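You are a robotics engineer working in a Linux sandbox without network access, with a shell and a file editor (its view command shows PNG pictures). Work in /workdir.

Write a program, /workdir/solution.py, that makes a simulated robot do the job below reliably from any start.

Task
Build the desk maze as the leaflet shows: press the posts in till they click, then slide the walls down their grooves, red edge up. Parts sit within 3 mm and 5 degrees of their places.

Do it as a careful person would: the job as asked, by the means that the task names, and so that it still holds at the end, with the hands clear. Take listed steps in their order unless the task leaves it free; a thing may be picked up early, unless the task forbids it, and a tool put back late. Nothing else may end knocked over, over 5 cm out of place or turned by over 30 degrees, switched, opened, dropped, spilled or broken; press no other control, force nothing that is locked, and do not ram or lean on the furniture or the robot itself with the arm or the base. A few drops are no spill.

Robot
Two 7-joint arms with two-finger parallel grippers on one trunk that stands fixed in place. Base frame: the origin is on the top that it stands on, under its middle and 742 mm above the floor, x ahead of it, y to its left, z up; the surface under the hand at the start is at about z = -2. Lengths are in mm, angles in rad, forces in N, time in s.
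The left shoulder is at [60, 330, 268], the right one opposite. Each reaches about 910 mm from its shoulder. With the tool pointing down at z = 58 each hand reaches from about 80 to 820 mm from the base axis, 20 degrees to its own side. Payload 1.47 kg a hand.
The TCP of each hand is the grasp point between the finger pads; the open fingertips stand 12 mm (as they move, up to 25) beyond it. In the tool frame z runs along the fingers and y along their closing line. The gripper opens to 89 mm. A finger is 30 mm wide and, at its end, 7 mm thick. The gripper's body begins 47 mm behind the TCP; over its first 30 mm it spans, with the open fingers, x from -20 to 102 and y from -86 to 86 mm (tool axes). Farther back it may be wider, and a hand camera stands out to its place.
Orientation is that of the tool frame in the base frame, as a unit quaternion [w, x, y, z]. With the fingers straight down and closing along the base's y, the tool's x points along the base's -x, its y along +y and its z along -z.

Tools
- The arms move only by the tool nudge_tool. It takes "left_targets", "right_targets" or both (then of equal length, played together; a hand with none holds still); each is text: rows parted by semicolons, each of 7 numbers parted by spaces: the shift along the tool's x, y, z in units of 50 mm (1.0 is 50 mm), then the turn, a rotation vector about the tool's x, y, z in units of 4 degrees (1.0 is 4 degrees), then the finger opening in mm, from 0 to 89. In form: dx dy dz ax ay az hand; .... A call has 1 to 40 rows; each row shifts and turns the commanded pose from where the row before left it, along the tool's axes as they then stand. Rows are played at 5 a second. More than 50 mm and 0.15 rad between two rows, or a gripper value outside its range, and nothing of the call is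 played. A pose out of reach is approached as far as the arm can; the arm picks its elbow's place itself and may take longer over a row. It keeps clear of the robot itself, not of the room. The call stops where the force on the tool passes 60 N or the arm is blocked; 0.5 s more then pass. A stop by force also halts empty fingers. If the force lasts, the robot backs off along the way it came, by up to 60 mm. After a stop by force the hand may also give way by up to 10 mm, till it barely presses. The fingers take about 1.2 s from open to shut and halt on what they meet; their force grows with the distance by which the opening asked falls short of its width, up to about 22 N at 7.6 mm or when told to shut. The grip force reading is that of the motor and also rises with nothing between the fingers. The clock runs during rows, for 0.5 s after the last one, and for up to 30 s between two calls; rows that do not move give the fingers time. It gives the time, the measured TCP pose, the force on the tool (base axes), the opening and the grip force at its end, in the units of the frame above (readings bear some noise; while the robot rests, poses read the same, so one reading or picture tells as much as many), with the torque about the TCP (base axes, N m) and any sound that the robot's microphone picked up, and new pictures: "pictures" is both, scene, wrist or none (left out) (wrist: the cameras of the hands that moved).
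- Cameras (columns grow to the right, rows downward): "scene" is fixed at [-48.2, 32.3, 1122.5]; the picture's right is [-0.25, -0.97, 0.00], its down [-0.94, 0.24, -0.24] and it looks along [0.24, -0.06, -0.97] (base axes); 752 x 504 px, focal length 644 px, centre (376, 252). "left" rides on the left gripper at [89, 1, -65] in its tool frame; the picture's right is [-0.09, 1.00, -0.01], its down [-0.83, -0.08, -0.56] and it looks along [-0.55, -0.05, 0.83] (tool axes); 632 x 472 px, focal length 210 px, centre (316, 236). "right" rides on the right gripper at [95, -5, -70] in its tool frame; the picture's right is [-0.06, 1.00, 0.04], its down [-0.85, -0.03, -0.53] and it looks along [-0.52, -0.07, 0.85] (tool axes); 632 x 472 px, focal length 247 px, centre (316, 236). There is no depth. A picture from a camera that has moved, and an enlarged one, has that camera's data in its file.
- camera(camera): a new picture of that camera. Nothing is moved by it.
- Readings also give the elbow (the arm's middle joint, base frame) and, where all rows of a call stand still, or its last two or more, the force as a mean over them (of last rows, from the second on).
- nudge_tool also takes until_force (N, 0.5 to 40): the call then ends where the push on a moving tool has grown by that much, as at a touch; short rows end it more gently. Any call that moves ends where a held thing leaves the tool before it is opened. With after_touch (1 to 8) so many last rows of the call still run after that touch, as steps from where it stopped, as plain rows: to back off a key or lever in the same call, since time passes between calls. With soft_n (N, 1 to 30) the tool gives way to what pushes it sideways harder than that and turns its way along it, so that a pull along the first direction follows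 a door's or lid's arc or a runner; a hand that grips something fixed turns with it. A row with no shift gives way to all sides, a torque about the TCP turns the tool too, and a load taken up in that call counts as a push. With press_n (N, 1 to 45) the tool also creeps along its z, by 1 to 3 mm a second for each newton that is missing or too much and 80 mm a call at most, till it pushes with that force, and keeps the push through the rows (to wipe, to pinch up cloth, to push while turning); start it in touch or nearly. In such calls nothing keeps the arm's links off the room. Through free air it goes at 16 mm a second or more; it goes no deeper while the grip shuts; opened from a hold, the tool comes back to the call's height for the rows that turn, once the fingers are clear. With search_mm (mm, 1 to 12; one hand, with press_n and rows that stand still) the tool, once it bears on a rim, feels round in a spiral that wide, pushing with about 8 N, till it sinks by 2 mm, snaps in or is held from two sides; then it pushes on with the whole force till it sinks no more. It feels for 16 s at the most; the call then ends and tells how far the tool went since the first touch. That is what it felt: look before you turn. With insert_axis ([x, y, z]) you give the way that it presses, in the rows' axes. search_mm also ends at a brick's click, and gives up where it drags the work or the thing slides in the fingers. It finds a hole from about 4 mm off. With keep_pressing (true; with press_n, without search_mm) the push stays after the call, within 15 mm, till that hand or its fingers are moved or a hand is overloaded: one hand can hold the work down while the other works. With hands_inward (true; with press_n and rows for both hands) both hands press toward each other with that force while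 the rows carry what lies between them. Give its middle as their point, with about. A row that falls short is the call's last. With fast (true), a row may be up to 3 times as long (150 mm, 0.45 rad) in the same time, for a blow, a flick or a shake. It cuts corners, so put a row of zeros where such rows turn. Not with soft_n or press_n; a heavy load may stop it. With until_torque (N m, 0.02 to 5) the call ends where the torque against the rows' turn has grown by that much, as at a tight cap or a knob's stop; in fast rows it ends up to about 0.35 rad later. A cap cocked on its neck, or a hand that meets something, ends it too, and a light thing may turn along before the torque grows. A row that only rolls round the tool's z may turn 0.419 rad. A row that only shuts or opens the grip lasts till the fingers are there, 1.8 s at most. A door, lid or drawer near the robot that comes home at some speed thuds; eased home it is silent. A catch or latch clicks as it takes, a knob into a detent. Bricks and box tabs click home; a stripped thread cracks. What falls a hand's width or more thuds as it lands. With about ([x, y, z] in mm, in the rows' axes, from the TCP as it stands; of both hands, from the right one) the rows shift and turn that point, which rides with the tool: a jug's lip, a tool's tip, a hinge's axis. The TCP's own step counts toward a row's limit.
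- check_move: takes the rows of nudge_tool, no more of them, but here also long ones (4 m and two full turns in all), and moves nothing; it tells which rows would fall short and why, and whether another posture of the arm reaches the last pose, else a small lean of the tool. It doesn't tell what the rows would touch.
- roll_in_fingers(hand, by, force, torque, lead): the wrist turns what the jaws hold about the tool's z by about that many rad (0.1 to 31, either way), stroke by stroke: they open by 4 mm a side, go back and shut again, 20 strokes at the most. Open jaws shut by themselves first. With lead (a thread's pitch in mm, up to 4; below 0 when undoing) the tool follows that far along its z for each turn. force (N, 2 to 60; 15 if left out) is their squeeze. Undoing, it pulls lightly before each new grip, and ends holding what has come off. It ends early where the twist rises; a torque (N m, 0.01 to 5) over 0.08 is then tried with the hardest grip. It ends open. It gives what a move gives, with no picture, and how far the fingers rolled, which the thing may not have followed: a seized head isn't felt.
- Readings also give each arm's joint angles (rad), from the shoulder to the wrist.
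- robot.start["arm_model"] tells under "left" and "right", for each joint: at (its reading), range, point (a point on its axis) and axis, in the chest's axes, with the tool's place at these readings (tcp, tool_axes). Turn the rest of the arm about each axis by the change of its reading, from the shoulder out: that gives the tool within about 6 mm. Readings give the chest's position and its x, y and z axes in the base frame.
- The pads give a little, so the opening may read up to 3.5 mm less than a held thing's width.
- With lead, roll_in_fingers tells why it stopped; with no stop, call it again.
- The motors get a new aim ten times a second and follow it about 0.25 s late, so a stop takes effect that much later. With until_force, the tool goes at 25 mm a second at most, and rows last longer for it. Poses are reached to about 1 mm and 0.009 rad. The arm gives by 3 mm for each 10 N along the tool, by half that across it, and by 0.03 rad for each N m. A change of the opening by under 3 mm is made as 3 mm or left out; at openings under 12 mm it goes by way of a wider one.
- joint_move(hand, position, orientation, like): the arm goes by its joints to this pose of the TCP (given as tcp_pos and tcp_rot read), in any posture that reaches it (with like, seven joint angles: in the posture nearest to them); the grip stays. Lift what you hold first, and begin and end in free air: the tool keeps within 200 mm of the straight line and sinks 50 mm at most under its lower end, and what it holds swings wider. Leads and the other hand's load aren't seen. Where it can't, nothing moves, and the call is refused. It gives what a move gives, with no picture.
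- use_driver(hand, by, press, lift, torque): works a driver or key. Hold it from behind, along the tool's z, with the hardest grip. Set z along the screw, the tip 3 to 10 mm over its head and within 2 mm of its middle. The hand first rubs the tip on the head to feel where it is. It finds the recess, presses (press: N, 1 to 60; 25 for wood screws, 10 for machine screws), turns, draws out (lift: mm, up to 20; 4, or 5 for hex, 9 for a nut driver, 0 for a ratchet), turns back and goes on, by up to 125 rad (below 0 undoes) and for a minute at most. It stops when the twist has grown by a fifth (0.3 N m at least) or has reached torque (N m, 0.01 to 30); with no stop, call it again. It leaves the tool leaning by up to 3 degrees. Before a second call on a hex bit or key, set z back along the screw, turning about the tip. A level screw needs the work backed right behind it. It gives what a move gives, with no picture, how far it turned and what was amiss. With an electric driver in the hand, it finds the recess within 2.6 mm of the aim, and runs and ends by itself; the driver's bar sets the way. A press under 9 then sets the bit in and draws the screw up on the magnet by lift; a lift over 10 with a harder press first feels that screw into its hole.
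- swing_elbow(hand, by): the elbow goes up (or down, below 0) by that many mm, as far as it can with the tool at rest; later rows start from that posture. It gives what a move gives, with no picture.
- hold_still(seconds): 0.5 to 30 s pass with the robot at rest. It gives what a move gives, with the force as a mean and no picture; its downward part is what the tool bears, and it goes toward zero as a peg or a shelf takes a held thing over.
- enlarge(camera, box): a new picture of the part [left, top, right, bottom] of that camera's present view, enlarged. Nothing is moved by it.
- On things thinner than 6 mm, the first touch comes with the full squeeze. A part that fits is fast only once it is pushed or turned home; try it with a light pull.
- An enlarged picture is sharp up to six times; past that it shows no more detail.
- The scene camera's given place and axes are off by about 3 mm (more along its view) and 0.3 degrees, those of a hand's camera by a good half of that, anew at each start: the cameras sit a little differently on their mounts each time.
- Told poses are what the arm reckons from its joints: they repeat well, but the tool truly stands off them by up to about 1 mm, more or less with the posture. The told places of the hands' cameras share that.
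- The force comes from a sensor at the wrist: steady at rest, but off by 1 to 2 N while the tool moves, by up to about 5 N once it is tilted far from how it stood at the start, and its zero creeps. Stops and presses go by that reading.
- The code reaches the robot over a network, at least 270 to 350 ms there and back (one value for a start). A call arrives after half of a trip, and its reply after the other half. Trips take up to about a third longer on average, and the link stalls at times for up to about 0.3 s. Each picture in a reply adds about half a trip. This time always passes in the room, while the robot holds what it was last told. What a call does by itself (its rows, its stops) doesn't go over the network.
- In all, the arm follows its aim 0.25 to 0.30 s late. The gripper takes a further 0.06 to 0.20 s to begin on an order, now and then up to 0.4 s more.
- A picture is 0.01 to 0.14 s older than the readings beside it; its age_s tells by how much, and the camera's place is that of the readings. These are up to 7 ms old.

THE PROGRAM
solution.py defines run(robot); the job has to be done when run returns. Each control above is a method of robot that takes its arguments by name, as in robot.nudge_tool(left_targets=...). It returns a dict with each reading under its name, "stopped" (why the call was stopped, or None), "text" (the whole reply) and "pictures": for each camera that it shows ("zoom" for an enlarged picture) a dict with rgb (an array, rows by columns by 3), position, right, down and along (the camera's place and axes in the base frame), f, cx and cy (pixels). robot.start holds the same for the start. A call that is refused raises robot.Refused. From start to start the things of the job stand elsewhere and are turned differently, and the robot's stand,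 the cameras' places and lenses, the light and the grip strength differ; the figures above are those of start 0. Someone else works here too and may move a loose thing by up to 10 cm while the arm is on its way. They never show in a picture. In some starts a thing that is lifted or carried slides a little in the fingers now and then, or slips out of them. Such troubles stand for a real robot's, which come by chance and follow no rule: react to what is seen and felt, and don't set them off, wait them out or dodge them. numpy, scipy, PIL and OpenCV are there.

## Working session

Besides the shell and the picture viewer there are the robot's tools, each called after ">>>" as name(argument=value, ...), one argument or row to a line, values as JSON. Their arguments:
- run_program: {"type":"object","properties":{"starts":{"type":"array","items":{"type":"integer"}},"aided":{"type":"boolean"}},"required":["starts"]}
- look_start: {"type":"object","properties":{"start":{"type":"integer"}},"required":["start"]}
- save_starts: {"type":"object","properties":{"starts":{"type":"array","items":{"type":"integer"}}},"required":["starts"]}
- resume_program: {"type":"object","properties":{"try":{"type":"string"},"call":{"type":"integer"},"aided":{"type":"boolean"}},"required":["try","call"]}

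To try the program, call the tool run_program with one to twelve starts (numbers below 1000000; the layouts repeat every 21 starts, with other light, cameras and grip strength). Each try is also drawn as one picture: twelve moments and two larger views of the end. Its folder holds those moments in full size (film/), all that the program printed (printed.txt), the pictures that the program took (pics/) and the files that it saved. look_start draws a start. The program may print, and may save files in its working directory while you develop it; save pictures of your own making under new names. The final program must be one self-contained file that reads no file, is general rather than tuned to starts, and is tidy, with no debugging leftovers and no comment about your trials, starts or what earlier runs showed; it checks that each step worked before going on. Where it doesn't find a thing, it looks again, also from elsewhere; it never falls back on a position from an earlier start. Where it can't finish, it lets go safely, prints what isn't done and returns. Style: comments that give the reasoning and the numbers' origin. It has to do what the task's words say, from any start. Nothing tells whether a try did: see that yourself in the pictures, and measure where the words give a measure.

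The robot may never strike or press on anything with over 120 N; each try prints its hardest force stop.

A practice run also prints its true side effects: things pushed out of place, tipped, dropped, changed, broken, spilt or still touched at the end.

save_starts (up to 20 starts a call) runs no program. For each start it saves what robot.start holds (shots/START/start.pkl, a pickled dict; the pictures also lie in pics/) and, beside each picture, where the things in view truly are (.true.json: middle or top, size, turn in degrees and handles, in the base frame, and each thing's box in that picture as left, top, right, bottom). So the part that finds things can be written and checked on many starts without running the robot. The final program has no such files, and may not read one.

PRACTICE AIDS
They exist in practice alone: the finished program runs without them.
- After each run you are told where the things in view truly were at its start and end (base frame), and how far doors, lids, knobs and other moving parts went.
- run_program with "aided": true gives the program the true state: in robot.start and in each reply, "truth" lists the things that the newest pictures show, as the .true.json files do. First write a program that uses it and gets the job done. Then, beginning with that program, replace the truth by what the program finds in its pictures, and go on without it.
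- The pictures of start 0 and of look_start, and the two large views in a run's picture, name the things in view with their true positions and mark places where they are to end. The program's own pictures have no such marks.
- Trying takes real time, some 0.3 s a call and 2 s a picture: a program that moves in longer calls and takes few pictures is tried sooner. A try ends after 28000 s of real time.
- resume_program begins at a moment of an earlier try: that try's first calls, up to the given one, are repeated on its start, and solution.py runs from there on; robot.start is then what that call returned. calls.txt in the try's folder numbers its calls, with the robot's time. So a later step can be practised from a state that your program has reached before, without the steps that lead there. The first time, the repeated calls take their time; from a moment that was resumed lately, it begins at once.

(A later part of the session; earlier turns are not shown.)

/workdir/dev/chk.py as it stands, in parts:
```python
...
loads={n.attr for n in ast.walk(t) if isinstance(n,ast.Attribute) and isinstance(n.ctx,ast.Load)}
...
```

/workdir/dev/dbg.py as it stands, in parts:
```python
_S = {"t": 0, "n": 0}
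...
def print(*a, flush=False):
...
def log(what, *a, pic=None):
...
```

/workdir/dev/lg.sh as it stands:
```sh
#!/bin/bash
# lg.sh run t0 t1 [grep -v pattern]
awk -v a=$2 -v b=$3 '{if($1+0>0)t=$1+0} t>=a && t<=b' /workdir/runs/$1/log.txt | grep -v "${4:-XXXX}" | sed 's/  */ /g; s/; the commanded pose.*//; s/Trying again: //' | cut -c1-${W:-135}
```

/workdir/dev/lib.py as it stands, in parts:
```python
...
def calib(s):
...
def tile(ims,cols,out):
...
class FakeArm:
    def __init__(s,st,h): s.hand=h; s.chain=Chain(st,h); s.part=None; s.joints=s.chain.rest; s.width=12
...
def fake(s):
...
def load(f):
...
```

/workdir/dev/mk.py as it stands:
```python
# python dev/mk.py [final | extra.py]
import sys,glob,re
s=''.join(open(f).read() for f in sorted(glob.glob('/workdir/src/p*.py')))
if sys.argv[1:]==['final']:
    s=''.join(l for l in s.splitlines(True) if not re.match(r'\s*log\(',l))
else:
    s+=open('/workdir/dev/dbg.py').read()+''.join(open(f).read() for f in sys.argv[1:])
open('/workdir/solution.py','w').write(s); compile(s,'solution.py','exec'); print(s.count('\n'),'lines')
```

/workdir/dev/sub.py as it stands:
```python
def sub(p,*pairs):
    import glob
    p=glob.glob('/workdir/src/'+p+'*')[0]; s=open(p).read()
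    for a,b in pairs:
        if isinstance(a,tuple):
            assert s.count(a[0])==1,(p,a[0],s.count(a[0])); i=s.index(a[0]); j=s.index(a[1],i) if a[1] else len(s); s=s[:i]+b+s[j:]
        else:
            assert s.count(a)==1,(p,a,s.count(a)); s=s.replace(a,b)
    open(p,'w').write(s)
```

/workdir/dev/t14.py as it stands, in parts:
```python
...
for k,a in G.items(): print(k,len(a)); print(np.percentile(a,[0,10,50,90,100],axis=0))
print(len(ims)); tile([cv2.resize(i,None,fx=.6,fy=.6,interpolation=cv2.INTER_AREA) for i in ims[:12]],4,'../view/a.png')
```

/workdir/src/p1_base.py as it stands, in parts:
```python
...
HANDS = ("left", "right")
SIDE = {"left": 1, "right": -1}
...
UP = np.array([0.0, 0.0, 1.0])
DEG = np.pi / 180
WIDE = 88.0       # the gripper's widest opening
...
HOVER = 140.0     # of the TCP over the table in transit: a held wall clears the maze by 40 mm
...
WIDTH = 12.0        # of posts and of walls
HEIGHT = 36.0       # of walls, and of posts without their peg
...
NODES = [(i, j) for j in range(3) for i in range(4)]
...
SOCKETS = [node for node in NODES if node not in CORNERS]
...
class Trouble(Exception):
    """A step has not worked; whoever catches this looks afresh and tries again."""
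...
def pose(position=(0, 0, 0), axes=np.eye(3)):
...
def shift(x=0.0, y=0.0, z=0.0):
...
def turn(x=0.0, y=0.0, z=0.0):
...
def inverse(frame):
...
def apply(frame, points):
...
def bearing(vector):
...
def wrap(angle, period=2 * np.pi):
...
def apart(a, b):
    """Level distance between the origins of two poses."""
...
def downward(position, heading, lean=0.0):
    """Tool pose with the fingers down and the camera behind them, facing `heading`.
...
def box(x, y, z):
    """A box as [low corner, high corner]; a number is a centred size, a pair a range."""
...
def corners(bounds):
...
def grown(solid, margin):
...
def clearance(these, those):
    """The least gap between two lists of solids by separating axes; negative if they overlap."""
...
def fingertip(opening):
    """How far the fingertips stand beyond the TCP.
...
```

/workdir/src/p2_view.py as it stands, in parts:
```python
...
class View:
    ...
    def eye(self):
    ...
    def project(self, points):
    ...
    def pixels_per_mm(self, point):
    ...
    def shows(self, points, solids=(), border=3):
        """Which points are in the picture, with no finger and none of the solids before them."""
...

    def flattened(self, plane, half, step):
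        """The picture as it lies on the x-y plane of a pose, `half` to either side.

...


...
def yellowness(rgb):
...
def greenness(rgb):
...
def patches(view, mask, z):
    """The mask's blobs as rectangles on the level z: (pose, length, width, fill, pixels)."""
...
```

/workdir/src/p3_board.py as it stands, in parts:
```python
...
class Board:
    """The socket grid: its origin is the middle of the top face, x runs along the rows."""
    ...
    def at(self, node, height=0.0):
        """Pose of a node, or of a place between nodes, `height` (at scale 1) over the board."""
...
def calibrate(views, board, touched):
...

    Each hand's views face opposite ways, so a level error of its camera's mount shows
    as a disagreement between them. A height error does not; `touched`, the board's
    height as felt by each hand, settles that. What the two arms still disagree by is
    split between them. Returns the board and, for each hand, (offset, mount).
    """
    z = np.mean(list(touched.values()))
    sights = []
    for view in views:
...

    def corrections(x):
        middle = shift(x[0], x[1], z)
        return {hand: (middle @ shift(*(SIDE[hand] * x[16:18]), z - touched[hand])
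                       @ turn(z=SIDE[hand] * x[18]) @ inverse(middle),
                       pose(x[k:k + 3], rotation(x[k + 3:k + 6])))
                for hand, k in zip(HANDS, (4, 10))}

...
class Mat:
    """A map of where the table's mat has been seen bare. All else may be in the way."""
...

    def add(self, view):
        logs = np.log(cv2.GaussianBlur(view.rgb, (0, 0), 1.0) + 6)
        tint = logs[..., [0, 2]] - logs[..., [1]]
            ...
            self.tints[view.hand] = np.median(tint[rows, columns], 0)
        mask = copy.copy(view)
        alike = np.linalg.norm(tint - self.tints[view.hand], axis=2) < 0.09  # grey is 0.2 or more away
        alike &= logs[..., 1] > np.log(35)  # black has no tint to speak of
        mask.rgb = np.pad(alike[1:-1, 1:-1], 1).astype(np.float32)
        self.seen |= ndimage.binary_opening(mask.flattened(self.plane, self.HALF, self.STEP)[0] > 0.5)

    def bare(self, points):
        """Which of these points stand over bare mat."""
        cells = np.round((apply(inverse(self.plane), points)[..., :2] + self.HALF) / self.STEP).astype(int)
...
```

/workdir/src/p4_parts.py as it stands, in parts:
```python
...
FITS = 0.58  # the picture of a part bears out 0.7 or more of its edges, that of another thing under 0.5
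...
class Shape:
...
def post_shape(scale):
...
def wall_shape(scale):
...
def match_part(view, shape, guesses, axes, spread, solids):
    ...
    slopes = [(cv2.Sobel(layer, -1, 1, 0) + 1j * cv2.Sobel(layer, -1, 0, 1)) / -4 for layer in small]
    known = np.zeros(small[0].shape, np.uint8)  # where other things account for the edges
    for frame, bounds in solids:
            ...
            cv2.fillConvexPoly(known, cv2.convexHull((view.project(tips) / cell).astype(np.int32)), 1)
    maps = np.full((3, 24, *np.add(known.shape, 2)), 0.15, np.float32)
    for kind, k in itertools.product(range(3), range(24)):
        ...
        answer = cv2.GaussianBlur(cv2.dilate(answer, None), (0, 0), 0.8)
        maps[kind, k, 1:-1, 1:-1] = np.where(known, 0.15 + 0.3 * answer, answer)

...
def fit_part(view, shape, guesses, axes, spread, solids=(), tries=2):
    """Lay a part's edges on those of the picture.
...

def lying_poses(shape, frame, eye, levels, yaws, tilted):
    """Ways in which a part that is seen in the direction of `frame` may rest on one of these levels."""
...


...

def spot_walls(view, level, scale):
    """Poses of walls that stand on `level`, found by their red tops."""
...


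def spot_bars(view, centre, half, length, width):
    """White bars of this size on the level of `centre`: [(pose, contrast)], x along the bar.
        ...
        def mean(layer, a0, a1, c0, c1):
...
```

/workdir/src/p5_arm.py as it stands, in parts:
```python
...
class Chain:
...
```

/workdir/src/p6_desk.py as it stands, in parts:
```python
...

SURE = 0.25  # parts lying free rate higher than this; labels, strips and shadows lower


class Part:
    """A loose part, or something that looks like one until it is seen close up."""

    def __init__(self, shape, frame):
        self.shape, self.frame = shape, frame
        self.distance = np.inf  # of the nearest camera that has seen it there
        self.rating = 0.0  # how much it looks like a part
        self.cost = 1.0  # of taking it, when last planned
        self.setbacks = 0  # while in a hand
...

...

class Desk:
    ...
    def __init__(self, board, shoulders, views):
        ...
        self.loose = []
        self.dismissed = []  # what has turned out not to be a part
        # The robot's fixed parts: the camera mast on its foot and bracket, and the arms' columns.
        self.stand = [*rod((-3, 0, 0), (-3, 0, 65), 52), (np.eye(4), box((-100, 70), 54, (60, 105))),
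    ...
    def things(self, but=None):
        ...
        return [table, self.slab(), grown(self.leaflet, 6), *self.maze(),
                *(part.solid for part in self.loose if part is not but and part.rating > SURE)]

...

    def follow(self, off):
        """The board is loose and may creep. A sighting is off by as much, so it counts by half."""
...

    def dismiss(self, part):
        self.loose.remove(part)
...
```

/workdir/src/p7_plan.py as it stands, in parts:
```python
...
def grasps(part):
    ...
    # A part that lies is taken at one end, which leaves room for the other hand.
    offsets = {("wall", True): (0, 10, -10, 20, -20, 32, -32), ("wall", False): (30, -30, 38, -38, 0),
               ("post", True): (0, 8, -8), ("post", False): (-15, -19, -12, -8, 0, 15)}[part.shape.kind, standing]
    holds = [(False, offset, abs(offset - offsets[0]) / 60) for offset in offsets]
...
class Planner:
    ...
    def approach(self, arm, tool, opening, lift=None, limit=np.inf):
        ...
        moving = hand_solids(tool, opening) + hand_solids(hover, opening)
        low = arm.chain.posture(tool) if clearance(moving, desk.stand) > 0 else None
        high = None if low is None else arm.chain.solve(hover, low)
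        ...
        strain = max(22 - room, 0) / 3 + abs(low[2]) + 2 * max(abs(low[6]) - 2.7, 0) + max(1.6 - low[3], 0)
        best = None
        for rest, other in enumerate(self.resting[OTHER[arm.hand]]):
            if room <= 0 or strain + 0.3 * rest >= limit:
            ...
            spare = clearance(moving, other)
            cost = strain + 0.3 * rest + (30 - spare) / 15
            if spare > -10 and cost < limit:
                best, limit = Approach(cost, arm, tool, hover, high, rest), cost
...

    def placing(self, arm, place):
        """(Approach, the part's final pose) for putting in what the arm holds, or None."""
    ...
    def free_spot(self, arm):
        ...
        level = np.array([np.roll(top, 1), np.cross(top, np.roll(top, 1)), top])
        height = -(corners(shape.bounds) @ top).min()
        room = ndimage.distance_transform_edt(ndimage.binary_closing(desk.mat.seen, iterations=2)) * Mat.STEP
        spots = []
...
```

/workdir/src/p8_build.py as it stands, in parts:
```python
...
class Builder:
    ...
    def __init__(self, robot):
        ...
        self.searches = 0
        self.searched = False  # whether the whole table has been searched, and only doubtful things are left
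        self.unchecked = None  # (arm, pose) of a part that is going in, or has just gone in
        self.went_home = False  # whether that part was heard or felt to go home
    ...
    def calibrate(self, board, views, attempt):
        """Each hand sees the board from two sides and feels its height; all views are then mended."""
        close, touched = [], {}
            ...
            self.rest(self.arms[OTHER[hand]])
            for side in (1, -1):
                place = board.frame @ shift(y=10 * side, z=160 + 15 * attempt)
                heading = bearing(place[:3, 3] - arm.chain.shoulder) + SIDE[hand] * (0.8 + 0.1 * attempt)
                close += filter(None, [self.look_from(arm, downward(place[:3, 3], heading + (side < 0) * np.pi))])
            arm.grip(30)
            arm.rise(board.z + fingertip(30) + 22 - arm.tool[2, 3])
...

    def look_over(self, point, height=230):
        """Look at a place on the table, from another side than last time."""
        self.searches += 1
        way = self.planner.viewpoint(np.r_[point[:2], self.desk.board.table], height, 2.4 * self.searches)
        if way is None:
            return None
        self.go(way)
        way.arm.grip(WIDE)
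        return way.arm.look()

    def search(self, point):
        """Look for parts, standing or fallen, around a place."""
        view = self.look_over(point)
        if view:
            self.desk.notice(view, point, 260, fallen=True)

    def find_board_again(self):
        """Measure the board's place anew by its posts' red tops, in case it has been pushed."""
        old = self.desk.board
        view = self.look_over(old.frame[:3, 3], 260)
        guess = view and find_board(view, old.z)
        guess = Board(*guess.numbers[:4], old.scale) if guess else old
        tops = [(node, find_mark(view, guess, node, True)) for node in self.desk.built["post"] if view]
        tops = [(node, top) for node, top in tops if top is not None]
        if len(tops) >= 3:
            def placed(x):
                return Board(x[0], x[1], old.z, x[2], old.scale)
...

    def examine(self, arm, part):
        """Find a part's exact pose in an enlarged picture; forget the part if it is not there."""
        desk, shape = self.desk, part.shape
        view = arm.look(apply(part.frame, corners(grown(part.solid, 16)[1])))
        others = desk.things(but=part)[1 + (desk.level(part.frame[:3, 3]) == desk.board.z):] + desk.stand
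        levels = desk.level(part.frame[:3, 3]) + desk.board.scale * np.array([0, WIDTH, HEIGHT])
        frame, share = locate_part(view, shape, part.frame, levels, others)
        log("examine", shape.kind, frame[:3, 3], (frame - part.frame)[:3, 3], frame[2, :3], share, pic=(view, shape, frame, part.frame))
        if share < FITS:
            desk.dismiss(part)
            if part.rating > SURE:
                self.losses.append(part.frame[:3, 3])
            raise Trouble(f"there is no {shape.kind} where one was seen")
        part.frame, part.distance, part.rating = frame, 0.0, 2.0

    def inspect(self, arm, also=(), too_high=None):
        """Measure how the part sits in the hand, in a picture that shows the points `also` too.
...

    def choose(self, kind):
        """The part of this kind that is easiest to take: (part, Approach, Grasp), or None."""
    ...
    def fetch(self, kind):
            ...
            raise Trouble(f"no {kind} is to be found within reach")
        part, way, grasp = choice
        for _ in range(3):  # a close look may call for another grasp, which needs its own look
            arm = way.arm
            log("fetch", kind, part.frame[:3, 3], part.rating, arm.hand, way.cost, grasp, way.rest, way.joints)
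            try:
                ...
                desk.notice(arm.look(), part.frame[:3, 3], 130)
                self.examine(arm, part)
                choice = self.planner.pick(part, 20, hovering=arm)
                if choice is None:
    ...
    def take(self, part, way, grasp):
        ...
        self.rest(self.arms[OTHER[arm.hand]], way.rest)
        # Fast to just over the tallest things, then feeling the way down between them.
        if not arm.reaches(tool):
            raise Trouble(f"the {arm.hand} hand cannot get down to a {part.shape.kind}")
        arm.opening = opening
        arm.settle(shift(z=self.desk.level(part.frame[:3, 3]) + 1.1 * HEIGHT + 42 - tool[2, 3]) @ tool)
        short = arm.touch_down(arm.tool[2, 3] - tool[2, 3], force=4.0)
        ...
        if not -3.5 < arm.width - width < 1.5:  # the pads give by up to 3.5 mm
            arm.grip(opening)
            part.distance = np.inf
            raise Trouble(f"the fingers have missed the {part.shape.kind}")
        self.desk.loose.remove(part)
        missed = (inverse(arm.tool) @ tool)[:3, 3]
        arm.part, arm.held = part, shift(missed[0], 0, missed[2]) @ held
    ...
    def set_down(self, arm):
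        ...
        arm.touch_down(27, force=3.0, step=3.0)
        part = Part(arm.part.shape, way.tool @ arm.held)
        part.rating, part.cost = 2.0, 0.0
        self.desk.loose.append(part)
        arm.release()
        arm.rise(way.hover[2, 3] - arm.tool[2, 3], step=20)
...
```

```bash
cd /workdir/dev; cat > t16.py <<'EOF'
from lib import *
import re
R=pickle.load(open('../runs/022_start67/rec.pkl','rb'))
st=pickle.load(open('/workdir/shots/0/start.pkl','rb')); ch=Chain(st,'right'); d,pl=fake(21)
G=collections.defaultdict(list)
for act,fl,lean,sk,off,T,o,t in R:
    m=re.search(r"short by ([\d.]+)",t); r='ok' if 'every row' in t else ('X' if 'no clear' in t else 'p')+(m[1] if m else '?')
    G[fl,lean,sk].append('%d/%d r%d c%d %s'%(act,off,np.hypot(*(T[:2,3]-(60,-330))),clearance(hand_solids(T,o),d.stand),r))
for k,v in G.items(): print(k,' | '.join(v))
print([r[-1] for r in R if 'no clear' not in r[-1] and 'every' not in r[-1]][:1])
EOF
python t16.py
```

```text
(0, 0, 24) 50/-32 r113 c16 X15.0 | 24/-20 r106 c9 X18.0 | 24/-32 r113 c16 ok | 24/-44 r121 c21 ok
(0, 0, 36) 50/-32 r115 c22 X6.0 | 24/-20 r108 c20 X4.0 | 24/-32 r115 c22 ok | 24/-44 r123 c27 ok
(0, 15, 36) 50/-32 r111 c17 X18.0 | 24/-20 r105 c10 X18.0 | 24/-32 r111 c17 ok
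(0, -15, 12) 50/-32 r115 c20 X7.0 | 24/-20 r107 c12 X11.0 | 24/-32 r115 c20 ok | 24/-44 r123 c25 ok
(0, -15, 24) 50/-32 r117 c24 X6.0 | 24/-20 r109 c19 ok | 24/-32 r117 c24 ok | 24/-44 r125 c27 ok
(0, -15, 36) 50/-32 r119 c29 ok | 24/-20 r112 c22 ok | 24/-32 r119 c29 ok | 24/-44 r127 c30 ok
(0, -25, 0) 50/-32 r115 c23 X6.0 | 24/-32 r115 c23 ok | 24/-44 r124 c28 ok
(0, -25, 12) 50/-32 r117 c25 X6.0 | 24/-20 r109 c18 ok | 24/-32 r117 c25 ok | 24/-44 r126 c26 ok
(0, -25, 24) 50/-32 r119 c25 X4.0 | 24/-20 r111 c20 ok | 24/-32 r119 c25 ok | 24/-44 r128 c30 ok
(0, -25, 36) 50/-32 r121 c30 ok | 24/-20 r113 c24 ok | 24/-32 r121 c30 ok | 24/-44 r129 c30 ok
(0, -35, 0) 50/-32 r118 c25 X5.0 | 24/-20 r110 c21 ok | 24/-32 r118 c25 ok | 24/-44 r127 c28 ok
(0, -35, 12) 50/-32 r119 c25 X4.0 | 24/-20 r111 c21 ok | 24/-32 r119 c25 ok | 24/-44 r128 c27 ok
(0, -35, 24) 50/-32 r121 c25 ok | 24/-20 r113 c20 ok | 24/-32 r121 c25 ok | 24/-44 r130 c30 ok
(0, -35, 36) 50/-32 r123 c30 ok | 24/-20 r115 c25 ok | 24/-32 r123 c30 ok | 24/-44 r131 c30 ok
(1, 0, 24) 50/-32 r113 c16 X18.0 | 24/-20 r106 c9 X70.0 | 24/-32 r113 c16 p18.0 | 24/-44 r121 c21 p26.0
(1, 0, 36) 50/-32 r115 c22 X38.0 | 24/-20 r108 c20 X82.0 | 24/-32 r115 c22 p38.0 | 24/-44 r123 c27 p43.0
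(1, 15, 12) 50/-32 r115 c20 X68.0 | 24/-20 r107 c12 X5.0 | 24/-32 r115 c20 p68.0 | 24/-44 r123 c24 p62.0
(1, 15, 24) 50/-32 r117 c24 X17.0 | 24/-20 r109 c19 X28.0 | 24/-32 r117 c24 p17.0 | 24/-44 r125 c27 p109.0
(1, 15, 36) 50/-32 r119 c29 X39.0 | 24/-20 r112 c22 X50.0 | 24/-32 r119 c29 p39.0 | 24/-44 r127 c30 p22.0
(1, -15, 36) 50/-32 r111 c17 X23.0 | 24/-20 r105 c10 X30.0 | 24/-32 r111 c17 p23.0
(1, 25, 0) 50/-32 r115 c5 X49.0 | 24/-32 r115 c5 p49.0 | 24/-44 r124 c5 p39.0
(1, 25, 12) 50/-32 r117 c25 X43.0 | 24/-20 r109 c18 p51.0 | 24/-32 r117 c25 p43.0 | 24/-44 r126 c26 p34.0
(1, 25, 24) 50/-32 r119 c25 X17.0 | 24/-20 r111 c20 p13.0 | 24/-32 r119 c25 p17.0 | 24/-44 r128 c30 p16.0
(1, 25, 36) 50/-32 r121 c30 p35.0 | 24/-20 r113 c24 p28.0 | 24/-32 r121 c30 p35.0 | 24/-44 r129 c30 p36.0
(1, 35, 0) 50/-32 r118 c10 X18.0 | 24/-20 r110 c5 p29.0 | 24/-32 r118 c10 p18.0 | 24/-44 r127 c17 p9.0
(1, 35, 12) 50/-32 r119 c25 X13.0 | 24/-20 r111 c21 p23.0 | 24/-32 r119 c25 p13.0 | 24/-44 r128 c27 ok
(1, 35, 24) 50/-32 r121 c25 X117.0 | 24/-20 r113 c20 p14.0 | 24/-32 r121 c25 p117.0 | 24/-44 r130 c30 p68.0
(1, 35, 36) 50/-32 r123 c30 p30.0 | 24/-20 r115 c25 p37.0 | 24/-32 r123 c30 p30.0 | 24/-44 r131 c30 p15.0
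["right hand would fall short: row 1, 2 (row 1: the arm would meet the robot's body; short by 35.0 mm and 0.244 rad; another posture of the arm reaches the last pose)"]
```

```bash
cd /workdir/dev; W=140 ./lg.sh 021_start67 1575 2140 "examine\|there is no" | grep -B1 "no way" | head -40; ls ../runs/021_start67 | grep -v "^d[0-9]"; grep -n -i "refus" ../runs/021_start67/calls.txt | head -3
```

```text
1575.5 fetch wall [115.8 -257.1 19.2] 2.00 left 14.97 (False,0,-0.44,0.00,-32,6.00) 2 [1.26 0.71 0.01 1.29 0.38 1.38 0.94] 
1589.7 !! the left arm finds no way
1589.7 fetch wall [115.8 -257.1 19.2] 2.00 left 16.43 (False,1,0.44,0.21,-32,6.00) 0 [1.24 0.56 0.01 1.56 0.53 1.13 -2.41] 
1597.4 !! the left arm finds no way
--
1604.9 fetch wall [115.9 -257.2 19.2] 2.00 right 18.17 (False,1,0.26,0.42,-10,6.00) 0 [0.79 -0.82 0.00 2.94 0.00 1.51 -2.09] 
1604.9 !! the right arm finds no way
1604.9 fetch wall [115.9 -257.2 19.2] 2.00 left 19.72 (False,1,0.44,0.21,-32,3.00) 0 [1.24 0.57 0.01 1.56 0.53 1.13 -2.41] 
1624.3 !! the left arm finds no way
--
1924.7 fetch wall [140.1 -340.2 19.2] 0.16 right 9.22 (False,1,-0.61,0.00,-32,6.00) 0 [-1.04 -0.76 -0.00 2.94 0.20 1.54 0.29] 
1945.6 !! the right arm finds no way
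1945.6 fetch wall [140.1 -340.2 19.2] 0.16 right 11.28 (False,1,-0.61,0.00,-32,3.00) 0 [-1.04 -0.76 -0.00 2.94 0.20 1.54 0.29] 
1945.6 !! the right arm finds no way
1945.6 fetch wall [140.1 -340.2 19.2] 0.16 right 14.46 (False,1,-0.61,0.21,-32,6.00) 0 [-0.87 -0.64 0.00 2.88 0.14 1.53 0.54] 
1945.6 !! the right arm finds no way
1945.6 fetch wall [121.6 -328.0 19.2] 0.15 right 13.17 (False,1,-0.61,0.00,-32,6.00) 0 [-0.94 -0.81 -0.00 2.96 0.16 1.58 0.23] 
1945.6 !! the right arm finds no way
--
2023.0 fetch wall [140.1 -340.2 19.2] 0.16 right 16.25 (False,1,-0.61,0.00,-20,6.00) 0 [-1.03 -0.82 -0.00 2.97 0.21 1.57 0.31] 
2049.7 !! the right arm finds no way
--
2101.9 fetch wall [140.1 -340.2 19.2] 0.16 right 17.59 (False,0,0.44,0.42,-32,3.00) 0 [-0.60 -0.66 0.00 2.88 0.04 1.52 -2.27] 
2126.4 !! the right arm finds no way
2126.4 fetch wall [121.6 -328.0 19.2] 0.15 right 15.19 (False,1,-0.61,0.00,-32,3.00) 0 [-0.94 -0.81 -0.00 2.96 0.16 1.58 0.23] 
2126.4 !! the right arm finds no way
2126.4 fetch wall [140.1 -340.2 19.2] 0.16 right 19.06 (False,1,-0.61,0.00,-20,3.00) 0 [-1.03 -0.82 -0.00 2.97 0.21 1.57 0.31] 
2126.4 !! the right arm finds no way
2126.4 fetch wall [82.0 -267.0 19.2] 0.16 right 19.08 (False,1,0.75,0.42,32,6.00) 0 [2.06 -0.42 0.00 2.81 -0.11 1.59 2.46] 
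2126.4 !! the right arm finds no way
2126.4 fetch wall [140.1 -340.2 19.2] 0.16 right 19.92 (False,0,0.61,0.21,-10,6.00) 0 [-0.83 -0.74 0.00 2.94 0.17 1.57 -2.56] 
2126.4 !! the right arm finds no way
2126.4 fetch wall [121.6 -328.0 19.2] 0.15 right 19.09 (False,1,-0.61,0.21,-32,6.00) 0 [-0.76 -0.71 0.00 2.92 0.10 1.57 0.49] 
2126.4 !! the right arm finds no way
2126.4 fetch wall [86.6 268.3 19.2] 0.10 left 11.68 (False,1,-0.61,0.00,-32,3.00) 0 [2.14 -0.80 0.00 2.96 -0.17 1.57 -0.25] 
2126.4 !! the left arm finds no way
calls.txt
film
film.png
log.txt
pics
printed.txt
solution.py
```

```bash
cd /workdir/dev; cat > /tmp/ed.py <<'EOF'
import sys; sys.path.insert(0,'/workdir/dev')
from sub import sub
sub('p3',
(("    Each hand's views face opposite ways","    z = np.mean(list(touched"),'''    Each hand's views face opposite ways, so a level error of its camera's mount shows
    as a disagreement between them; the arm's travel between them gives the scale, and
    `touched`, the board's height as felt by each hand, the camera's height. What the
    two arms still disagree by is split between them. Returns the board and, for each
    hand, (offset, mount).
    """
'''),
('''corrections(x)




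# ---''','''corrections(x)


# ---'''),
(('    def add(self, view):','        logs = np.log'),'''    def tinted(self, view):
        """Which pixels of a view have the mat's colour."""
'''),
(('        mask = copy.copy(view)\n        alike','        self.seen |='),'''        alike = np.linalg.norm(tint - self.tints[view.hand], axis=2) < 0.09  # grey is 0.2 or more away
        return alike & (logs[..., 1] > np.log(35))  # black has no tint to speak of

    def add(self, view):
        mask = copy.copy(view)
        mask.rgb = np.pad(self.tinted(view)[1:-1, 1:-1], 1).astype(np.float32)
'''))
sub('p2',('''    def flattened(self''','''    def covered(self, solids):
        """The pixels in which these solids lie."""
        mask = np.zeros(self.rgb.shape[:2], np.uint8)
        for frame, bounds in solids:
            tips = apply(frame, corners(bounds))
            if (apply(inverse(self.frame), tips)[:, 2] > 20).all():
                cv2.fillConvexPoly(mask, cv2.convexHull(self.project(tips).round().astype(np.int32)), 1)
        return mask

    def flattened(self'''))
sub('p4',
(('    known = np.zeros(small[0].shape','    maps = np.full'),'''    known = cv2.resize(view.covered([grown(solid, 1.5) for solid in solids]), small[0].shape[::-1])
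'''),
('np.where(known, 0.15 + 0.3 * answer, answer)','np.where(known, 0.15 + 0.3 * answer, answer)  # those edges are spoken for'),
(('def lying_poses(','def spot_walls('),'''def resting_poses(shape, frame, eye, levels, pitches=(0,), roll_step=90):
    """Ways in which a part that is seen about like `frame` may rest on one of these levels."""
    long = shape.size.argmax()
    flat = turn(y=np.pi / 2) if long == 2 else np.eye(4)  # its length along x
    # A post's four sides are alike but not its ends; a wall's ends are alike but not its sides.
    rolls = np.arange(0, 90 if long == 2 else 360, roll_step)
    yaws = bearing(frame[:, long]) / DEG + np.add.outer((0, 180)[:1 + (long == 2)], np.arange(-28, 29, 7)).ravel()
    ray = apply(frame, shape.bounds.mean(0)) - eye
    poses = []
    for level, yaw, pitch, roll in itertools.product(levels, yaws, pitches, rolls):
        turned = turn(z=yaw * DEG) @ turn(y=pitch * DEG) @ turn(x=roll * DEG) @ flat
        height = level + np.abs(turned[2, :3]) @ shape.size / 2
        poses.append(shift(*(eye + ray * (height - eye[2]) / ray[2])) @ turned @ shift(*-shape.bounds.mean(0)))
    return poses


def locate_part(view, shape, frame, levels, solids):
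    """Fit a loose part that is near `frame`: first as resting level, then as propped on something."""
    reach = max(shape.size.max() / 4, 14)
    level = fit_part(view, shape, resting_poses(shape, frame, view.eye, levels),
                     np.eye(3), (reach, reach, 0.5, 0.02, 0.02, 0.15), solids, tries=3)
    if level[1] > 0.72:
        return level
    guesses = (resting_poses(shape, frame, view.eye, levels, range(-35, 36, 7), 15)
               + resting_poses(shape, frame, view.eye, max(levels) + np.array([WIDTH, HEIGHT])))
    propped = fit_part(view, shape, guesses, np.eye(3), (reach, reach, 5, 0.2, 0.2, 0.2), solids, tries=6)
    return propped if propped[1] > level[1] + 0.1 else level


'''))
sub('p6',
('''    """A loose part, or something that looks like one until it is seen close up."""
''','''    """A loose part."""
'''),
('''    def __init__(self, shape, frame):
''','''    def __init__(self, shape, frame, distance=np.inf):
'''),
('self.distance = np.inf  #','self.distance = distance  #'),
('''        self.rating = 0.0  # how much it looks like a part
''',''),
('''SURE = 0.25  # parts lying free rate higher than this; labels, strips and shadows lower


''',''),
('''        self.dismissed = []  # what has turned out not to be a part
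''','''        self.dismissed = []  # poses of what has turned out not to be a part
'''),
(' if part is not but and part.rating > SURE)]',' if part is not but)]'),
('''    def follow(self''','''    def levels_near(self, frame):
        """The heights on which the ends of a part at this pose may rest."""
        return sorted({self.level(point) for point in frame[:3, 3] + corners(box(60, 60, 0))})

    def follow(self'''),
(('    def dismiss(self',''),'''    def parts(self, kind):
        return [part for part in self.loose if part.shape.kind == kind]

    def notice(self, view, centre, half):
        """Take note of the standing walls and the free-lying posts within `half` of `centre`."""
        scale, table = self.board.scale, self.board.table
        self.mat.add(view)
        for frame in spot_walls(view, table, scale):
            self.enter(view, "wall", frame)
        ring = np.array([(np.cos(a), np.sin(a), 0) for a in np.arange(24) * np.pi / 12]) * 32
        for frame, contrast in spot_bars(view, (*centre[:2], table + (WIDTH - 4) * scale), half,
                                         (HEIGHT + 2) * scale, WIDTH * scale):
            # Labels, strips and highlights stand out less, or have less mat around them.
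            if contrast * self.mat.bare(frame[:3, 3] + ring).mean() ** 2 > 0.25:
                self.enter(view, "post", frame @ shift(z=(4 - WIDTH / 2) * scale) @ turn(y=np.pi / 2))

    def enter(self, view, kind, frame):
        """Add a sighting on the table to the list of loose parts, unless something known accounts for it."""
        shape, middle = self.shapes[kind], frame[:3, 3]
        distance = np.linalg.norm(view.eye - middle)
        known = [part for part in self.parts(kind) if apart(part.frame, frame) < 14]
        screens = [self.leaflet, *self.stand, *self.maze()]
        if kind == "post":
            screens += [part.solid for part in self.parts("wall")]
        top = apply(frame, 1.1 * corners(shape.bounds))
        top = top[top[:, 2] > middle[2]]
        if (self.level(middle) != self.board.table or distance > 1.7 * (view.eye[2] - middle[2])
                or any(apart(other, frame) < 14 for other in self.dismissed) or not view.shows(top).all()
                or not view.shows(top.mean(0), [grown(solid, 3) for solid in screens]).all()):
            return
        if not known:
            self.loose.append(Part(shape, frame, distance))
        elif distance < known[0].distance:
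            known[0].frame, known[0].distance = frame, distance

    def suspects(self, view, kind, centre):
        """Rough poses of white things that nothing known accounts for, the likeliest to be such a part first."""
        board, length = self.board, self.shapes[kind].size.max()
        light = np.log(cv2.GaussianBlur(view.rgb, (0, 0), 0.8)[..., ::2].min(2) + 8)
        broad = np.ones((int(1.5 * HEIGHT * view.pixels_per_mm(centre)) | 1,) * 2)
        white = (cv2.morphologyEx(light, cv2.MORPH_TOPHAT, broad) > 0.3) & ~self.mat.tinted(view)
        white &= (greenness(view.rgb) < 0.2) & (yellowness(view.rgb) < 0.4)
        rims = [(board.at(node), box(WIDTH, WIDTH, 0)) for node in SOCKETS]
        white &= view.covered([grown(solid, 2) for solid in self.things()[2:] + rims + self.stand + view.screens]) == 0
        found = []
        white = ndimage.binary_opening(ndimage.binary_closing(white), np.ones((3, 3)))
        for frame, long, wide, _, _ in patches(view, white, board.z):
            # A part that has fallen or been moved lies on the board or where the mat was bare.
            line = apply(frame, np.outer(np.linspace(-0.4, 0.4, 9), (long, 0, 0)))
            new = max(self.mat.bare(line).mean(), self.level(frame[:3, 3]) == board.z)
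            away = apart(frame, pose(centre))
            if 0.3 < long / length < 2 and away < 250:
                found.append((abs(np.log(long / length)) + max(1 - wide / WIDTH, 0) + away / 300 - new, frame))
        lying = turn(y=np.pi / 2) if kind == "post" else np.eye(4)
        return [frame @ lying for _, frame in sorted(found, key=lambda suspect: suspect[0])]
'''))
sub('p7',
('(0, 10, -10, 20, -20, 32, -32), ("wall", False): (30, -30, 38, -38, 0),\n               ("post", True): (0, 8, -8), ("post", False): (-15, -19, -12, -8, 0, 15)}[part.shape.kind, standing]',
 '(0, 10, -10, 20, -20, 32, -32, 42, -42), ("wall", False): (30, -30, 38, -38, 15, -15, 0),\n               ("post", True): (0,), ("post", False): (-15, -19, -12, -8, 0, 15)}[part.shape.kind, standing]'),
(('        low = arm.chain.posture(tool) if clearance','        best = None\n        for rest'),'''        room = [clearance(moving, desk.stand) - 13]  # the robot keeps its hands some 15 mm off its own body
        low = arm.chain.posture(tool) if room[0] > 0 else None
        high = None if low is None else arm.chain.solve(hover, low)
        if high is None:
            return None
        for joints, place in ((low, tool), (high, hover)):
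            upper, lower = arm.chain.links(joints)
            room += [clearance(hand_solids(place, opening), upper) - 13, clearance(lower, desk.stand) - 4]
            moving += lower
        room = min(*room, clearance(moving, [desk.leaflet]) + 5)
        # Tight places, a twisted upper arm and joints near their limits are best avoided.
        strain = max(12 - room, 0) / 3 + abs(low[2]) + 2 * max(abs(low[6]) - 2.7, 0) + max(1.6 - low[3], 0)
'''),
('''(30 - spare) / 15
            if spare > -10 and''','''(30 - spare) / 7
            if spare > 0 and'''),
('''        height = -(corners(shape.bounds) @ top).min()
''','''        if shape.kind == "post" and top[2]:  # aslant, so that it keels over between the pads
            level = (downward((0, 0, 0), 0, -0.6) @ arm.held)[:3, :3]
        height = -(corners(shape.bounds) @ level[2]).min()
'''),
('''    def placing(self''','''    def dragging(self, part):
        """For a part that cannot be grasped: (Approach of shut fingertips onto its top, where to drag it), or None."""
        things = self.desk.things(but=part)[1:] + self.desk.stand
        # Thinned, a part neither touches what it rests on nor what it leans against.
        core = grown(part.solid, -2.5)[1]
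        around = [solid for solid in things if solid[0][2, 3] > self.desk.level(part.frame[:3, 3])]
        ways = []
        for angle, length in itertools.product(np.arange(12) * np.pi / 6, (15, 30, 45)):
            way = length * np.array([np.cos(angle), np.sin(angle), 0])
            path = [(shift(*(k * way)) @ part.frame, core) for k in (0.2, 0.4, 0.6, 0.8, 1)]
            if clearance(path, things) > min(clearance([(part.frame, core)], things), 0) - 0.1:
                ways.append((length / 8 - clearance(path[-1:], around) + 10 * part.failures[angle], angle, *way))
        top = part.frame[:3, 3] + UP * (part.shape.bounds[1] / np.abs(part.frame[2, :3]).clip(0.01)).min()
        along = bearing(part.frame[:, part.shape.size.argmax()])
        for (_, angle, *way), hand, flip, lean in itertools.product(sorted(ways), HANDS, range(4), (0, 0.5, -0.5)):
            tool = downward(top, along + flip * np.pi / 2, lean) @ shift(z=-fingertip(0))
            if clearance(hand_solids(tool, 0) + hand_solids(shift(*way) @ tool, 0), things) > 1:
                first, last = (self.approach(self.arms[hand], end, 0, limit=3) for end in (tool, shift(*way) @ tool))
                if first and last:
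                    part.failures[angle] += 1  # should it take a second drag, that one goes another way
                    return first, way
        return None

    def placing(self'''))
sub('p8',
('''        self.searched = False  # whether the whole table has been searched, and only doubtful things are left
''',''),
(('            for side in (1, -1):\n                place = board.frame','            arm.grip(30)'),'''            heading = bearing(board.frame[:3, 3] - arm.chain.shoulder) + SIDE[hand] * (0.8 + 0.1 * attempt)
            for along, about in ((-90, 0), (90, 0), (0, np.pi)):
                place = apply(board.frame, (SIDE[hand] * along, -10, 160 + 15 * attempt))
                close += filter(None, [self.look_from(arm, downward(place, heading + about))])
'''),
('sees the board from two sides and','sees the board from three places and'),
(('    def look_over(self','    def find_board_again'),'''    def look_over(self, point, height=230):
        """Bring a camera over a place on the table, from another side than last time; returns its arm or None."""
        self.searches += 1
        way = self.planner.viewpoint(point, height, 2.4 * self.searches)
        if way:
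            self.go(way)
            way.arm.grip(WIDE)
        return way and way.arm

    def search(self, kind, point):
        """Look for parts around a place. While one is missing, all that is white gets a closer look."""
        desk, point = self.desk, np.r_[point[:2], self.desk.board.table]
        arm = self.look_over(point)
        if arm is None:
            return
        view = arm.look()
        desk.notice(view, point, 260)
        needed = len(NODES if kind == "post" else self.plan) - len(desk.built[kind])
        log("search", kind, point, needed, len(desk.parts(kind)), [f[:2, 3] for f in desk.suspects(view, kind, point)], pic=(view, desk.shapes[kind], pose(point), _dump(self)))
        for frame in desk.suspects(view, kind, point)[:4]:
            if len(desk.parts(kind)) < needed or desk.level(frame[:3, 3]) == desk.board.z:
                part = Part(desk.shapes[kind], frame)
                if self.examine(arm, part):
                    desk.loose.append(part)

'''),
('''        view = self.look_over(old.frame[:3, 3], 260)
''','''        arm = self.look_over(old.frame[:3, 3], 260)
        view = arm and arm.look()
'''),
(('    def examine(self','    def inspect(self'),'''    def examine(self, arm, part):
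        """Find a part's exact pose in an enlarged picture; returns whether it is there."""
        desk, shape = self.desk, part.shape
        view = arm.look(apply(part.frame, corners(grown(part.solid, 8 + shape.size.max() / 5)[1])))
        others = desk.things(but=part)[2:]
        frame, share = locate_part(view, shape, part.frame, desk.levels_near(part.frame), others + desk.stand)
        log("examine", shape.kind, frame[:3, 3], (frame - part.frame)[:3, 3], frame[2, :3], share, pic=(view, shape, frame, part.frame, np.eye(4), desk.levels_near(part.frame), others + desk.stand))
        if share < FITS or clearance([(frame, shape.bounds)], others) < -5:
            return False
        part.frame, part.distance = frame, 0.0
        return True

'''),
(('    def choose(self','        part, way, grasp = choice'),'''    def choose(self, parts):
        """The part that is easiest to take: (part, Approach, Grasp), or None."""
        for limit in (3, 20):  # the awkward grasps are many, so they are weighed only when no easy one is left
            best = None
            for part in sorted(parts, key=lambda part: part.cost):
                choice = self.planner.pick(part, limit)
                part.cost = choice[0].cost if choice else max(part.cost, limit)
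                if choice:
                    best, limit = (part, *choice), min(part.cost, 3)
            if best:
                return best
        return None

    def drag(self, part):
        """Draw a part that is hemmed in toward the open, with the fingertips on its top."""
        dragging = self.planner.dragging(part)
        self.desk.loose.remove(part)
        self.losses.append(part.frame[:3, 3])
        if dragging is None:
            raise Trouble(f"a {part.shape.kind} lies where no hand gets at it")
        way, by = dragging
        arm = way.arm
        log("drag", part.frame[:3, 3], by, arm.hand)
        self.go(way)
        arm.grip(0)
        arm.glide(shift(z=HEIGHT) @ way.tool, step=20)
        arm.touch_down(HEIGHT + 5, force=3.0, step=2.5)
        log("on it", (arm.tool - way.tool)[:3, 3])
        if arm.tool[2, 3] < way.tool[2, 3] + 10:
            arm.rise(-2)  # which makes some 5 N
            arm.glide(shift(*by) @ arm.offset @ arm.aim, step=4.0, until_force=8.0)
        log("dragged", (arm.tool - way.tool)[:3, 3], arm.force)
        arm.rise(way.hover[2, 3] - arm.tool[2, 3], step=20)

    def fetch(self, kind):
        """Pick up a part of this kind."""
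        desk = self.desk
        places = list(apply(desk.mat.plane, [(side * x, y, 0) for x, y in SEARCH_GRID for side in (1, -1)]))
        while self.losses or not desk.parts(kind):
            if not (self.losses or places):
                desk.dismissed.clear()
                raise Trouble(f"no {kind} is to be found")
            self.search(kind, (self.losses or places).pop(0))
        # What lies on the board would be in the way, so it goes first.
        parts = [part for part in desk.parts(kind) if desk.level(part.frame[:3, 3]) == desk.board.z]
        parts = parts or desk.parts(kind)
        choice = self.choose(parts)
        if choice is None:
            return self.drag(parts[0])
'''),
('part.frame[:3, 3], part.rating, arm.hand','part.frame[:3, 3], arm.hand'),
('''                self.examine(arm, part)
                choice = self.planner.pick(part, 20, hovering=arm)''','''                if not self.examine(arm, part):
                    desk.loose.remove(part)
                    desk.dismissed.append(part.frame)
                    self.losses.append(part.frame[:3, 3])
                    raise Trouble(f"there is no {kind} where one was seen")
                choice = self.planner.pick(part, 20, hovering=arm)'''),
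('''        # Fast to just over the tallest things, then feeling the way down between them.
        if not arm.reaches(tool):
            raise Trouble(f"the {arm.hand} hand cannot get down to a {part.shape.kind}")
        arm.opening = opening
''','''        arm.grip(opening)
        if not arm.reaches(tool):
            raise Trouble(f"the {arm.hand} hand cannot get down to a {part.shape.kind}")
        # Fast to just over the tallest things, then feeling the way down between them.
'''),
('''        part = Part(arm.part.shape, way.tool @ arm.held)
        part.rating, part.cost = 2.0, 0.0
        self.desk.loose.append(part)
''','''        self.desk.loose.append(Part(arm.part.shape, way.tool @ arm.held))
'''))
EOF
python /tmp/ed.py; cat >> dbg.py <<'EOF'
def _dump(b):
    d = b.desk
    return dict(numbers=d.board.numbers, built=copy.deepcopy(d.built), loose=[(p.shape.kind, p.frame, p.distance) for p in d.loose], stand=d.stand, leaflet=d.leaflet,
                mat=dict(d.mat.__dict__, seen=np.packbits(d.mat.seen)), plan=b.plan, arms={h: (a.offset, a.mount) for h, a in b.arms.items()})
def _desk(D):
    d = Desk.__new__(Desk); b = d.board = Board(*D["numbers"]); d.shapes = {"post": post_shape(b.scale), "wall": wall_shape(b.scale)}
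    d.built, d.stand, d.leaflet, d.dismissed = D["built"], D["stand"], D["leaflet"], []
    d.mat = Mat(b); sh = d.mat.seen.shape; d.mat.__dict__.update(D["mat"]); d.mat.seen = np.unpackbits(d.mat.seen)[:sh[0] * sh[1]].reshape(sh) > 0
    d.loose = [Part(d.shapes[k], f, x) for k, f, x in D["loose"]]
    return d
_put = Builder.put
def _put2(self, kind, place):
    import pickle
    if place in self.desk.built[kind]: return
    _put(self, kind, place); pickle.dump(_dump(self), open("state%04d.pkl" % _S["t"], "wb"))
Builder.put = _put2
def _restore(b, f):
    import pickle
    D = pickle.load(open(f, "rb")) if isinstance(f, str) else pickle.loads(f); b.desk = b.planner.desk = _desk(D); b.plan = D["plan"]
    for h, a in b.arms.items(): a.offset, a.mount = D["arms"][h]
EOF
python mk.py; python chk.py | head -2
cat > t17.py <<'EOF'
from lib import *
d,pl=fake(21); d.built['post']=list(NODES); b=d.board
for kind,name,R,h in (('wall','flat',turn(x=np.pi/2),6),('wall','flat2',turn(x=-np.pi/2),6),('wall','upside',turn(x=np.pi),18),('wall','pitched',turn(y=.45)@turn(x=np.pi/2),24),('wall','roll35',turn(x=.6),19),('wall','roll150',turn(x=2.6),19)):
    p=Part(d.shapes[kind],shift(330,-400,b.table+h*b.scale)@turn(z=.3)@R); d.loose=[p]; t=time.time(); r=pl.pick(p,20)
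    if not r: print(name,None); continue
    way,g=r; tool,o,w,held=grasp_pose(p,g); a=way.arm; a.part,a.held,a.width=p,held,w; a.tool=way.hover
    m=pl.meeting(a); print(name,round(way.cost,1),np.array(g,float),'handovers',len(handovers(p.shape,held,w)),m and [(round(x.cost,1),x.joints) for x in m],round(time.time()-t,1),pl.dragging(p)[1]); a.part=None
EOF
python t17.py
```

```text
2013 lines
unused globals ['_restore']
unknown attrs ['HALF', 'Refused', 'STEP', '_replace', 'arm', 'askew', 'camera', 'check_move', 'endwise', 'enlarge', 'format_exc', 'gap', 'hover', 'joint_move', 'lean', 'loads', 'nudge_tool', 'start', 'x']
flat 3.0 [ 0.  0.  0.  0. 38.  6.] handovers 4 [(np.float64(0.8), array([ 1.87, -0.5 , -0.78,  3.04,  0.56, -0.38, -2.39])), (np.float64(0.0), array([ 0.46, -0.24, -0.  ,  2.56,  0.98,  1.01, -0.53]))] 0.5 [np.float64(15.0), np.float64(0.0), np.float64(0.0)]
flat2 3.0 [ 0.  0.  0.  0. 38.  6.] handovers 4 [(np.float64(1.7), array([ 1.93, -0.62, -1.02,  2.88,  0.95, -0.27, -3.02])), (np.float64(0.0), array([ 0.47, -0.32, -0.  ,  2.63,  0.98,  1.01, -0.52]))] 0.5 [np.float64(15.0), np.float64(0.0), np.float64(0.0)]
upside 4.6 [0. 0. 0. 0. 0. 6.] handovers 0 None 0.9 [np.float64(15.0), np.float64(0.0), np.float64(0.0)]
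pitched 2.7 [  0.   0.   0.   0. -38.   6.] handovers 6 [(np.float64(1.7), array([ 1.71, -0.61, -1.08,  2.79,  0.5 ,  0.21, -3.02])), (np.float64(0.0), array([ 0.63, -0.53, -0.01,  2.83,  1.15,  0.67, -0.71]))] 0.5 [np.float64(15.0), np.float64(0.0), np.float64(0.0)]
roll35 0.6 [0. 0. 0. 0. 0. 6.] handovers 0 None 0.0 [np.float64(15.0), np.float64(0.0), np.float64(0.0)]
roll150 4.6 [0. 0. 0. 0. 0. 6.] handovers 0 None 0.9 [np.float64(15.0), np.float64(0.0), np.float64(0.0)]
```

```bash
cd /workdir/dev; cat > /tmp/ed.py <<'EOF'
import sys; sys.path.insert(0,'/workdir/dev')
from sub import sub
sub('p5',(('        seed[6] = wrap(','    def links'),'''        roll = wrap(2 * np.arctan2(spin[:3] @ axes[6], spin[3]))
        # Near the ends of its range, the last joint may do better from the other end.
        rolls = (roll, -np.sign(roll) * 2.8)[:1 + (abs(roll) > 2)]
        postures = [self.solve(target, np.r_[seed[:6], roll]) for roll in rolls]
        return min((joints for joints in postures if joints is not None), key=lambda j: abs(j[2]), default=None)

'''))
sub('p7',('if abs(taker[2, 2]) < 0.7:  # the hands meet at 45 to 135 degrees','if -0.85 < taker[2, 2] < 0.75:  # the hands meet at 40 to 150 degrees'),
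('''            for ahead, yaw in itertools.product((340, 300), (0, 0.35, -0.35)):
                tool = shift(ahead, 0, self.desk.board.table + HOVER) @''','''            height = HOVER + 60 * (relative[2, 2] < -0.6)  # nearly level hands need more room below
            for ahead, yaw in itertools.product((340, 300, 390), (0, 0.35, -0.35)):
                tool = shift(ahead, 0, self.desk.board.table + height) @'''))
EOF
python /tmp/ed.py; sed -i 's/,pl.dragging(p)\[1\]//; s/round(x.cost,1)/float(round(x.cost,1))/' t17.py; python t17.py; python mk.py
```

```text
flat 3.0 [ 0.  0.  0.  0. 38.  6.] handovers 4 [(0.0, array([ 0.63, -0.17,  0.01,  2.62,  1.35,  0.62,  2.65])), (0.0, array([ 0.44, -0.18, -0.  ,  2.52,  1.13,  0.79, -0.4 ]))] 0.7
flat2 3.0 [ 0.  0.  0.  0. 38.  6.] handovers 4 [(0.0, array([0.5 , 0.03, 0.01, 2.4 , 1.25, 0.71, 2.65])), (0.0, array([ 0.47, -0.25, -0.  ,  2.58,  1.14,  0.77, -0.39]))] 0.8
upside 4.3 [ 0.    0.   -0.61  0.   20.    6.  ] handovers 6 [(0.0, array([ 0.3 , -0.14, -0.01,  2.58,  1.58,  1.16, -2.4 ])), (0.0, array([ 0.17, -0.15, -0.01,  2.61,  1.49,  1.23,  0.72]))] 1.2
pitched 2.7 [  0.   0.   0.   0. -38.   6.] handovers 6 [(0.0, array([ 0.47, -0.03,  0.01,  2.42,  1.21,  0.74,  2.68])), (0.0, array([ 0.46, -0.22, -0.  ,  2.55,  1.14,  0.78, -0.84]))] 0.7
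roll35 0.6 [0. 0. 0. 0. 0. 6.] handovers 0 None 0.0
roll150 3.1 [ 0.    0.   -0.61  0.   20.    6.  ] handovers 6 [(0.0, array([ 0.3 , -0.14, -0.01,  2.58,  1.58,  1.15, -2.4 ])), (0.0, array([ 0.17, -0.15, -0.01,  2.61,  1.49,  1.23,  0.72]))] 0.7
2017 lines
```

```bash
cd /workdir/dev; cat > t18.py <<'EOF'
from lib import *
ranks=collections.defaultdict(list)
for s in range(22,42,2):
    d,pl=fake(s); d.dismissed=[]; L,V,b,c,r=calib(s)
    for name in ('left_p1','right_p1'):
        v=V.get(name)
        if v is None: continue
        for p in list(d.loose):
            if apart(p.frame,v.frame)>230 or not v.shows(apply(p.frame,corners(p.shape.bounds)),d.stand+[d.leaflet]).all(): continue
            d.loose.remove(p); S=d.suspects(v,p.shape.kind,p.frame[:3,3]+(50,50,0)); d.loose.append(p)
            k=[i for i,f in enumerate(S) if apart(f,p.frame)<25]; ranks[p.shape.kind].append(k[0] if k else -1); ranks['n'].append(len(S))
for k,v in ranks.items(): print(k,collections.Counter(v))
EOF
python t18.py
```

```text
post Counter({0: 15, -1: 6, 1: 2, 2: 1, 3: 1})
n Counter({1: 13, 2: 11, 3: 9, 7: 3, 4: 2, 0: 2, 5: 1})
wall Counter({0: 10, -1: 4, 1: 2})
```

```bash
cd /workdir/dev; cat > t18.py <<'EOF'
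exec(open('lib.py').read())
_p=patches; M={}
def patches(v,m,z): M['m']=m; return _p(v,m,z)
ranks=collections.defaultdict(list); ims=[]
for s in range(22,42,1):
    d,pl=fake(s); d.dismissed=[]; L,V,b,c,r=calib(s)
    for name in ('left_p1','right_p1'):
        v=V.get(name)
        if v is None: continue
        for p in list(d.loose):
            if apart(p.frame,v.frame)>230 or not v.shows(apply(p.frame,corners(p.shape.bounds)),d.stand+[d.leaflet]).all(): continue
            d.loose.remove(p); S=d.suspects(v,p.shape.kind,p.frame[:3,3]+(50,50,0)); d.loose.append(p)
            k=[i for i,f in enumerate(S) if apart(f,p.frame)<25]; ranks[p.shape.kind].append(k[0] if k else -1); ranks['n'].append(len(S))
            if not k:
                q=tuple(v.project(p.frame[:3,3]))
                ims+=[cv2.resize(cv2.getRectSubPix(np.float32(x),(90,90),q),None,fx=1.8,fy=1.8) for x in (v.rgb,np.dstack([M['m']*255]*3))]
for k,v in ranks.items(): print(k,collections.Counter(v))
tile(ims[:40],8,'../view/a.png')
EOF
python t18.py
```

```text
post Counter({0: 21, -1: 6, 1: 3, 2: 1, 3: 1})
n Counter({3: 21, 1: 21, 2: 20, 4: 5, 7: 3, 0: 2, 5: 1})
wall Counter({0: 28, -1: 8, 1: 4, 2: 1})
```

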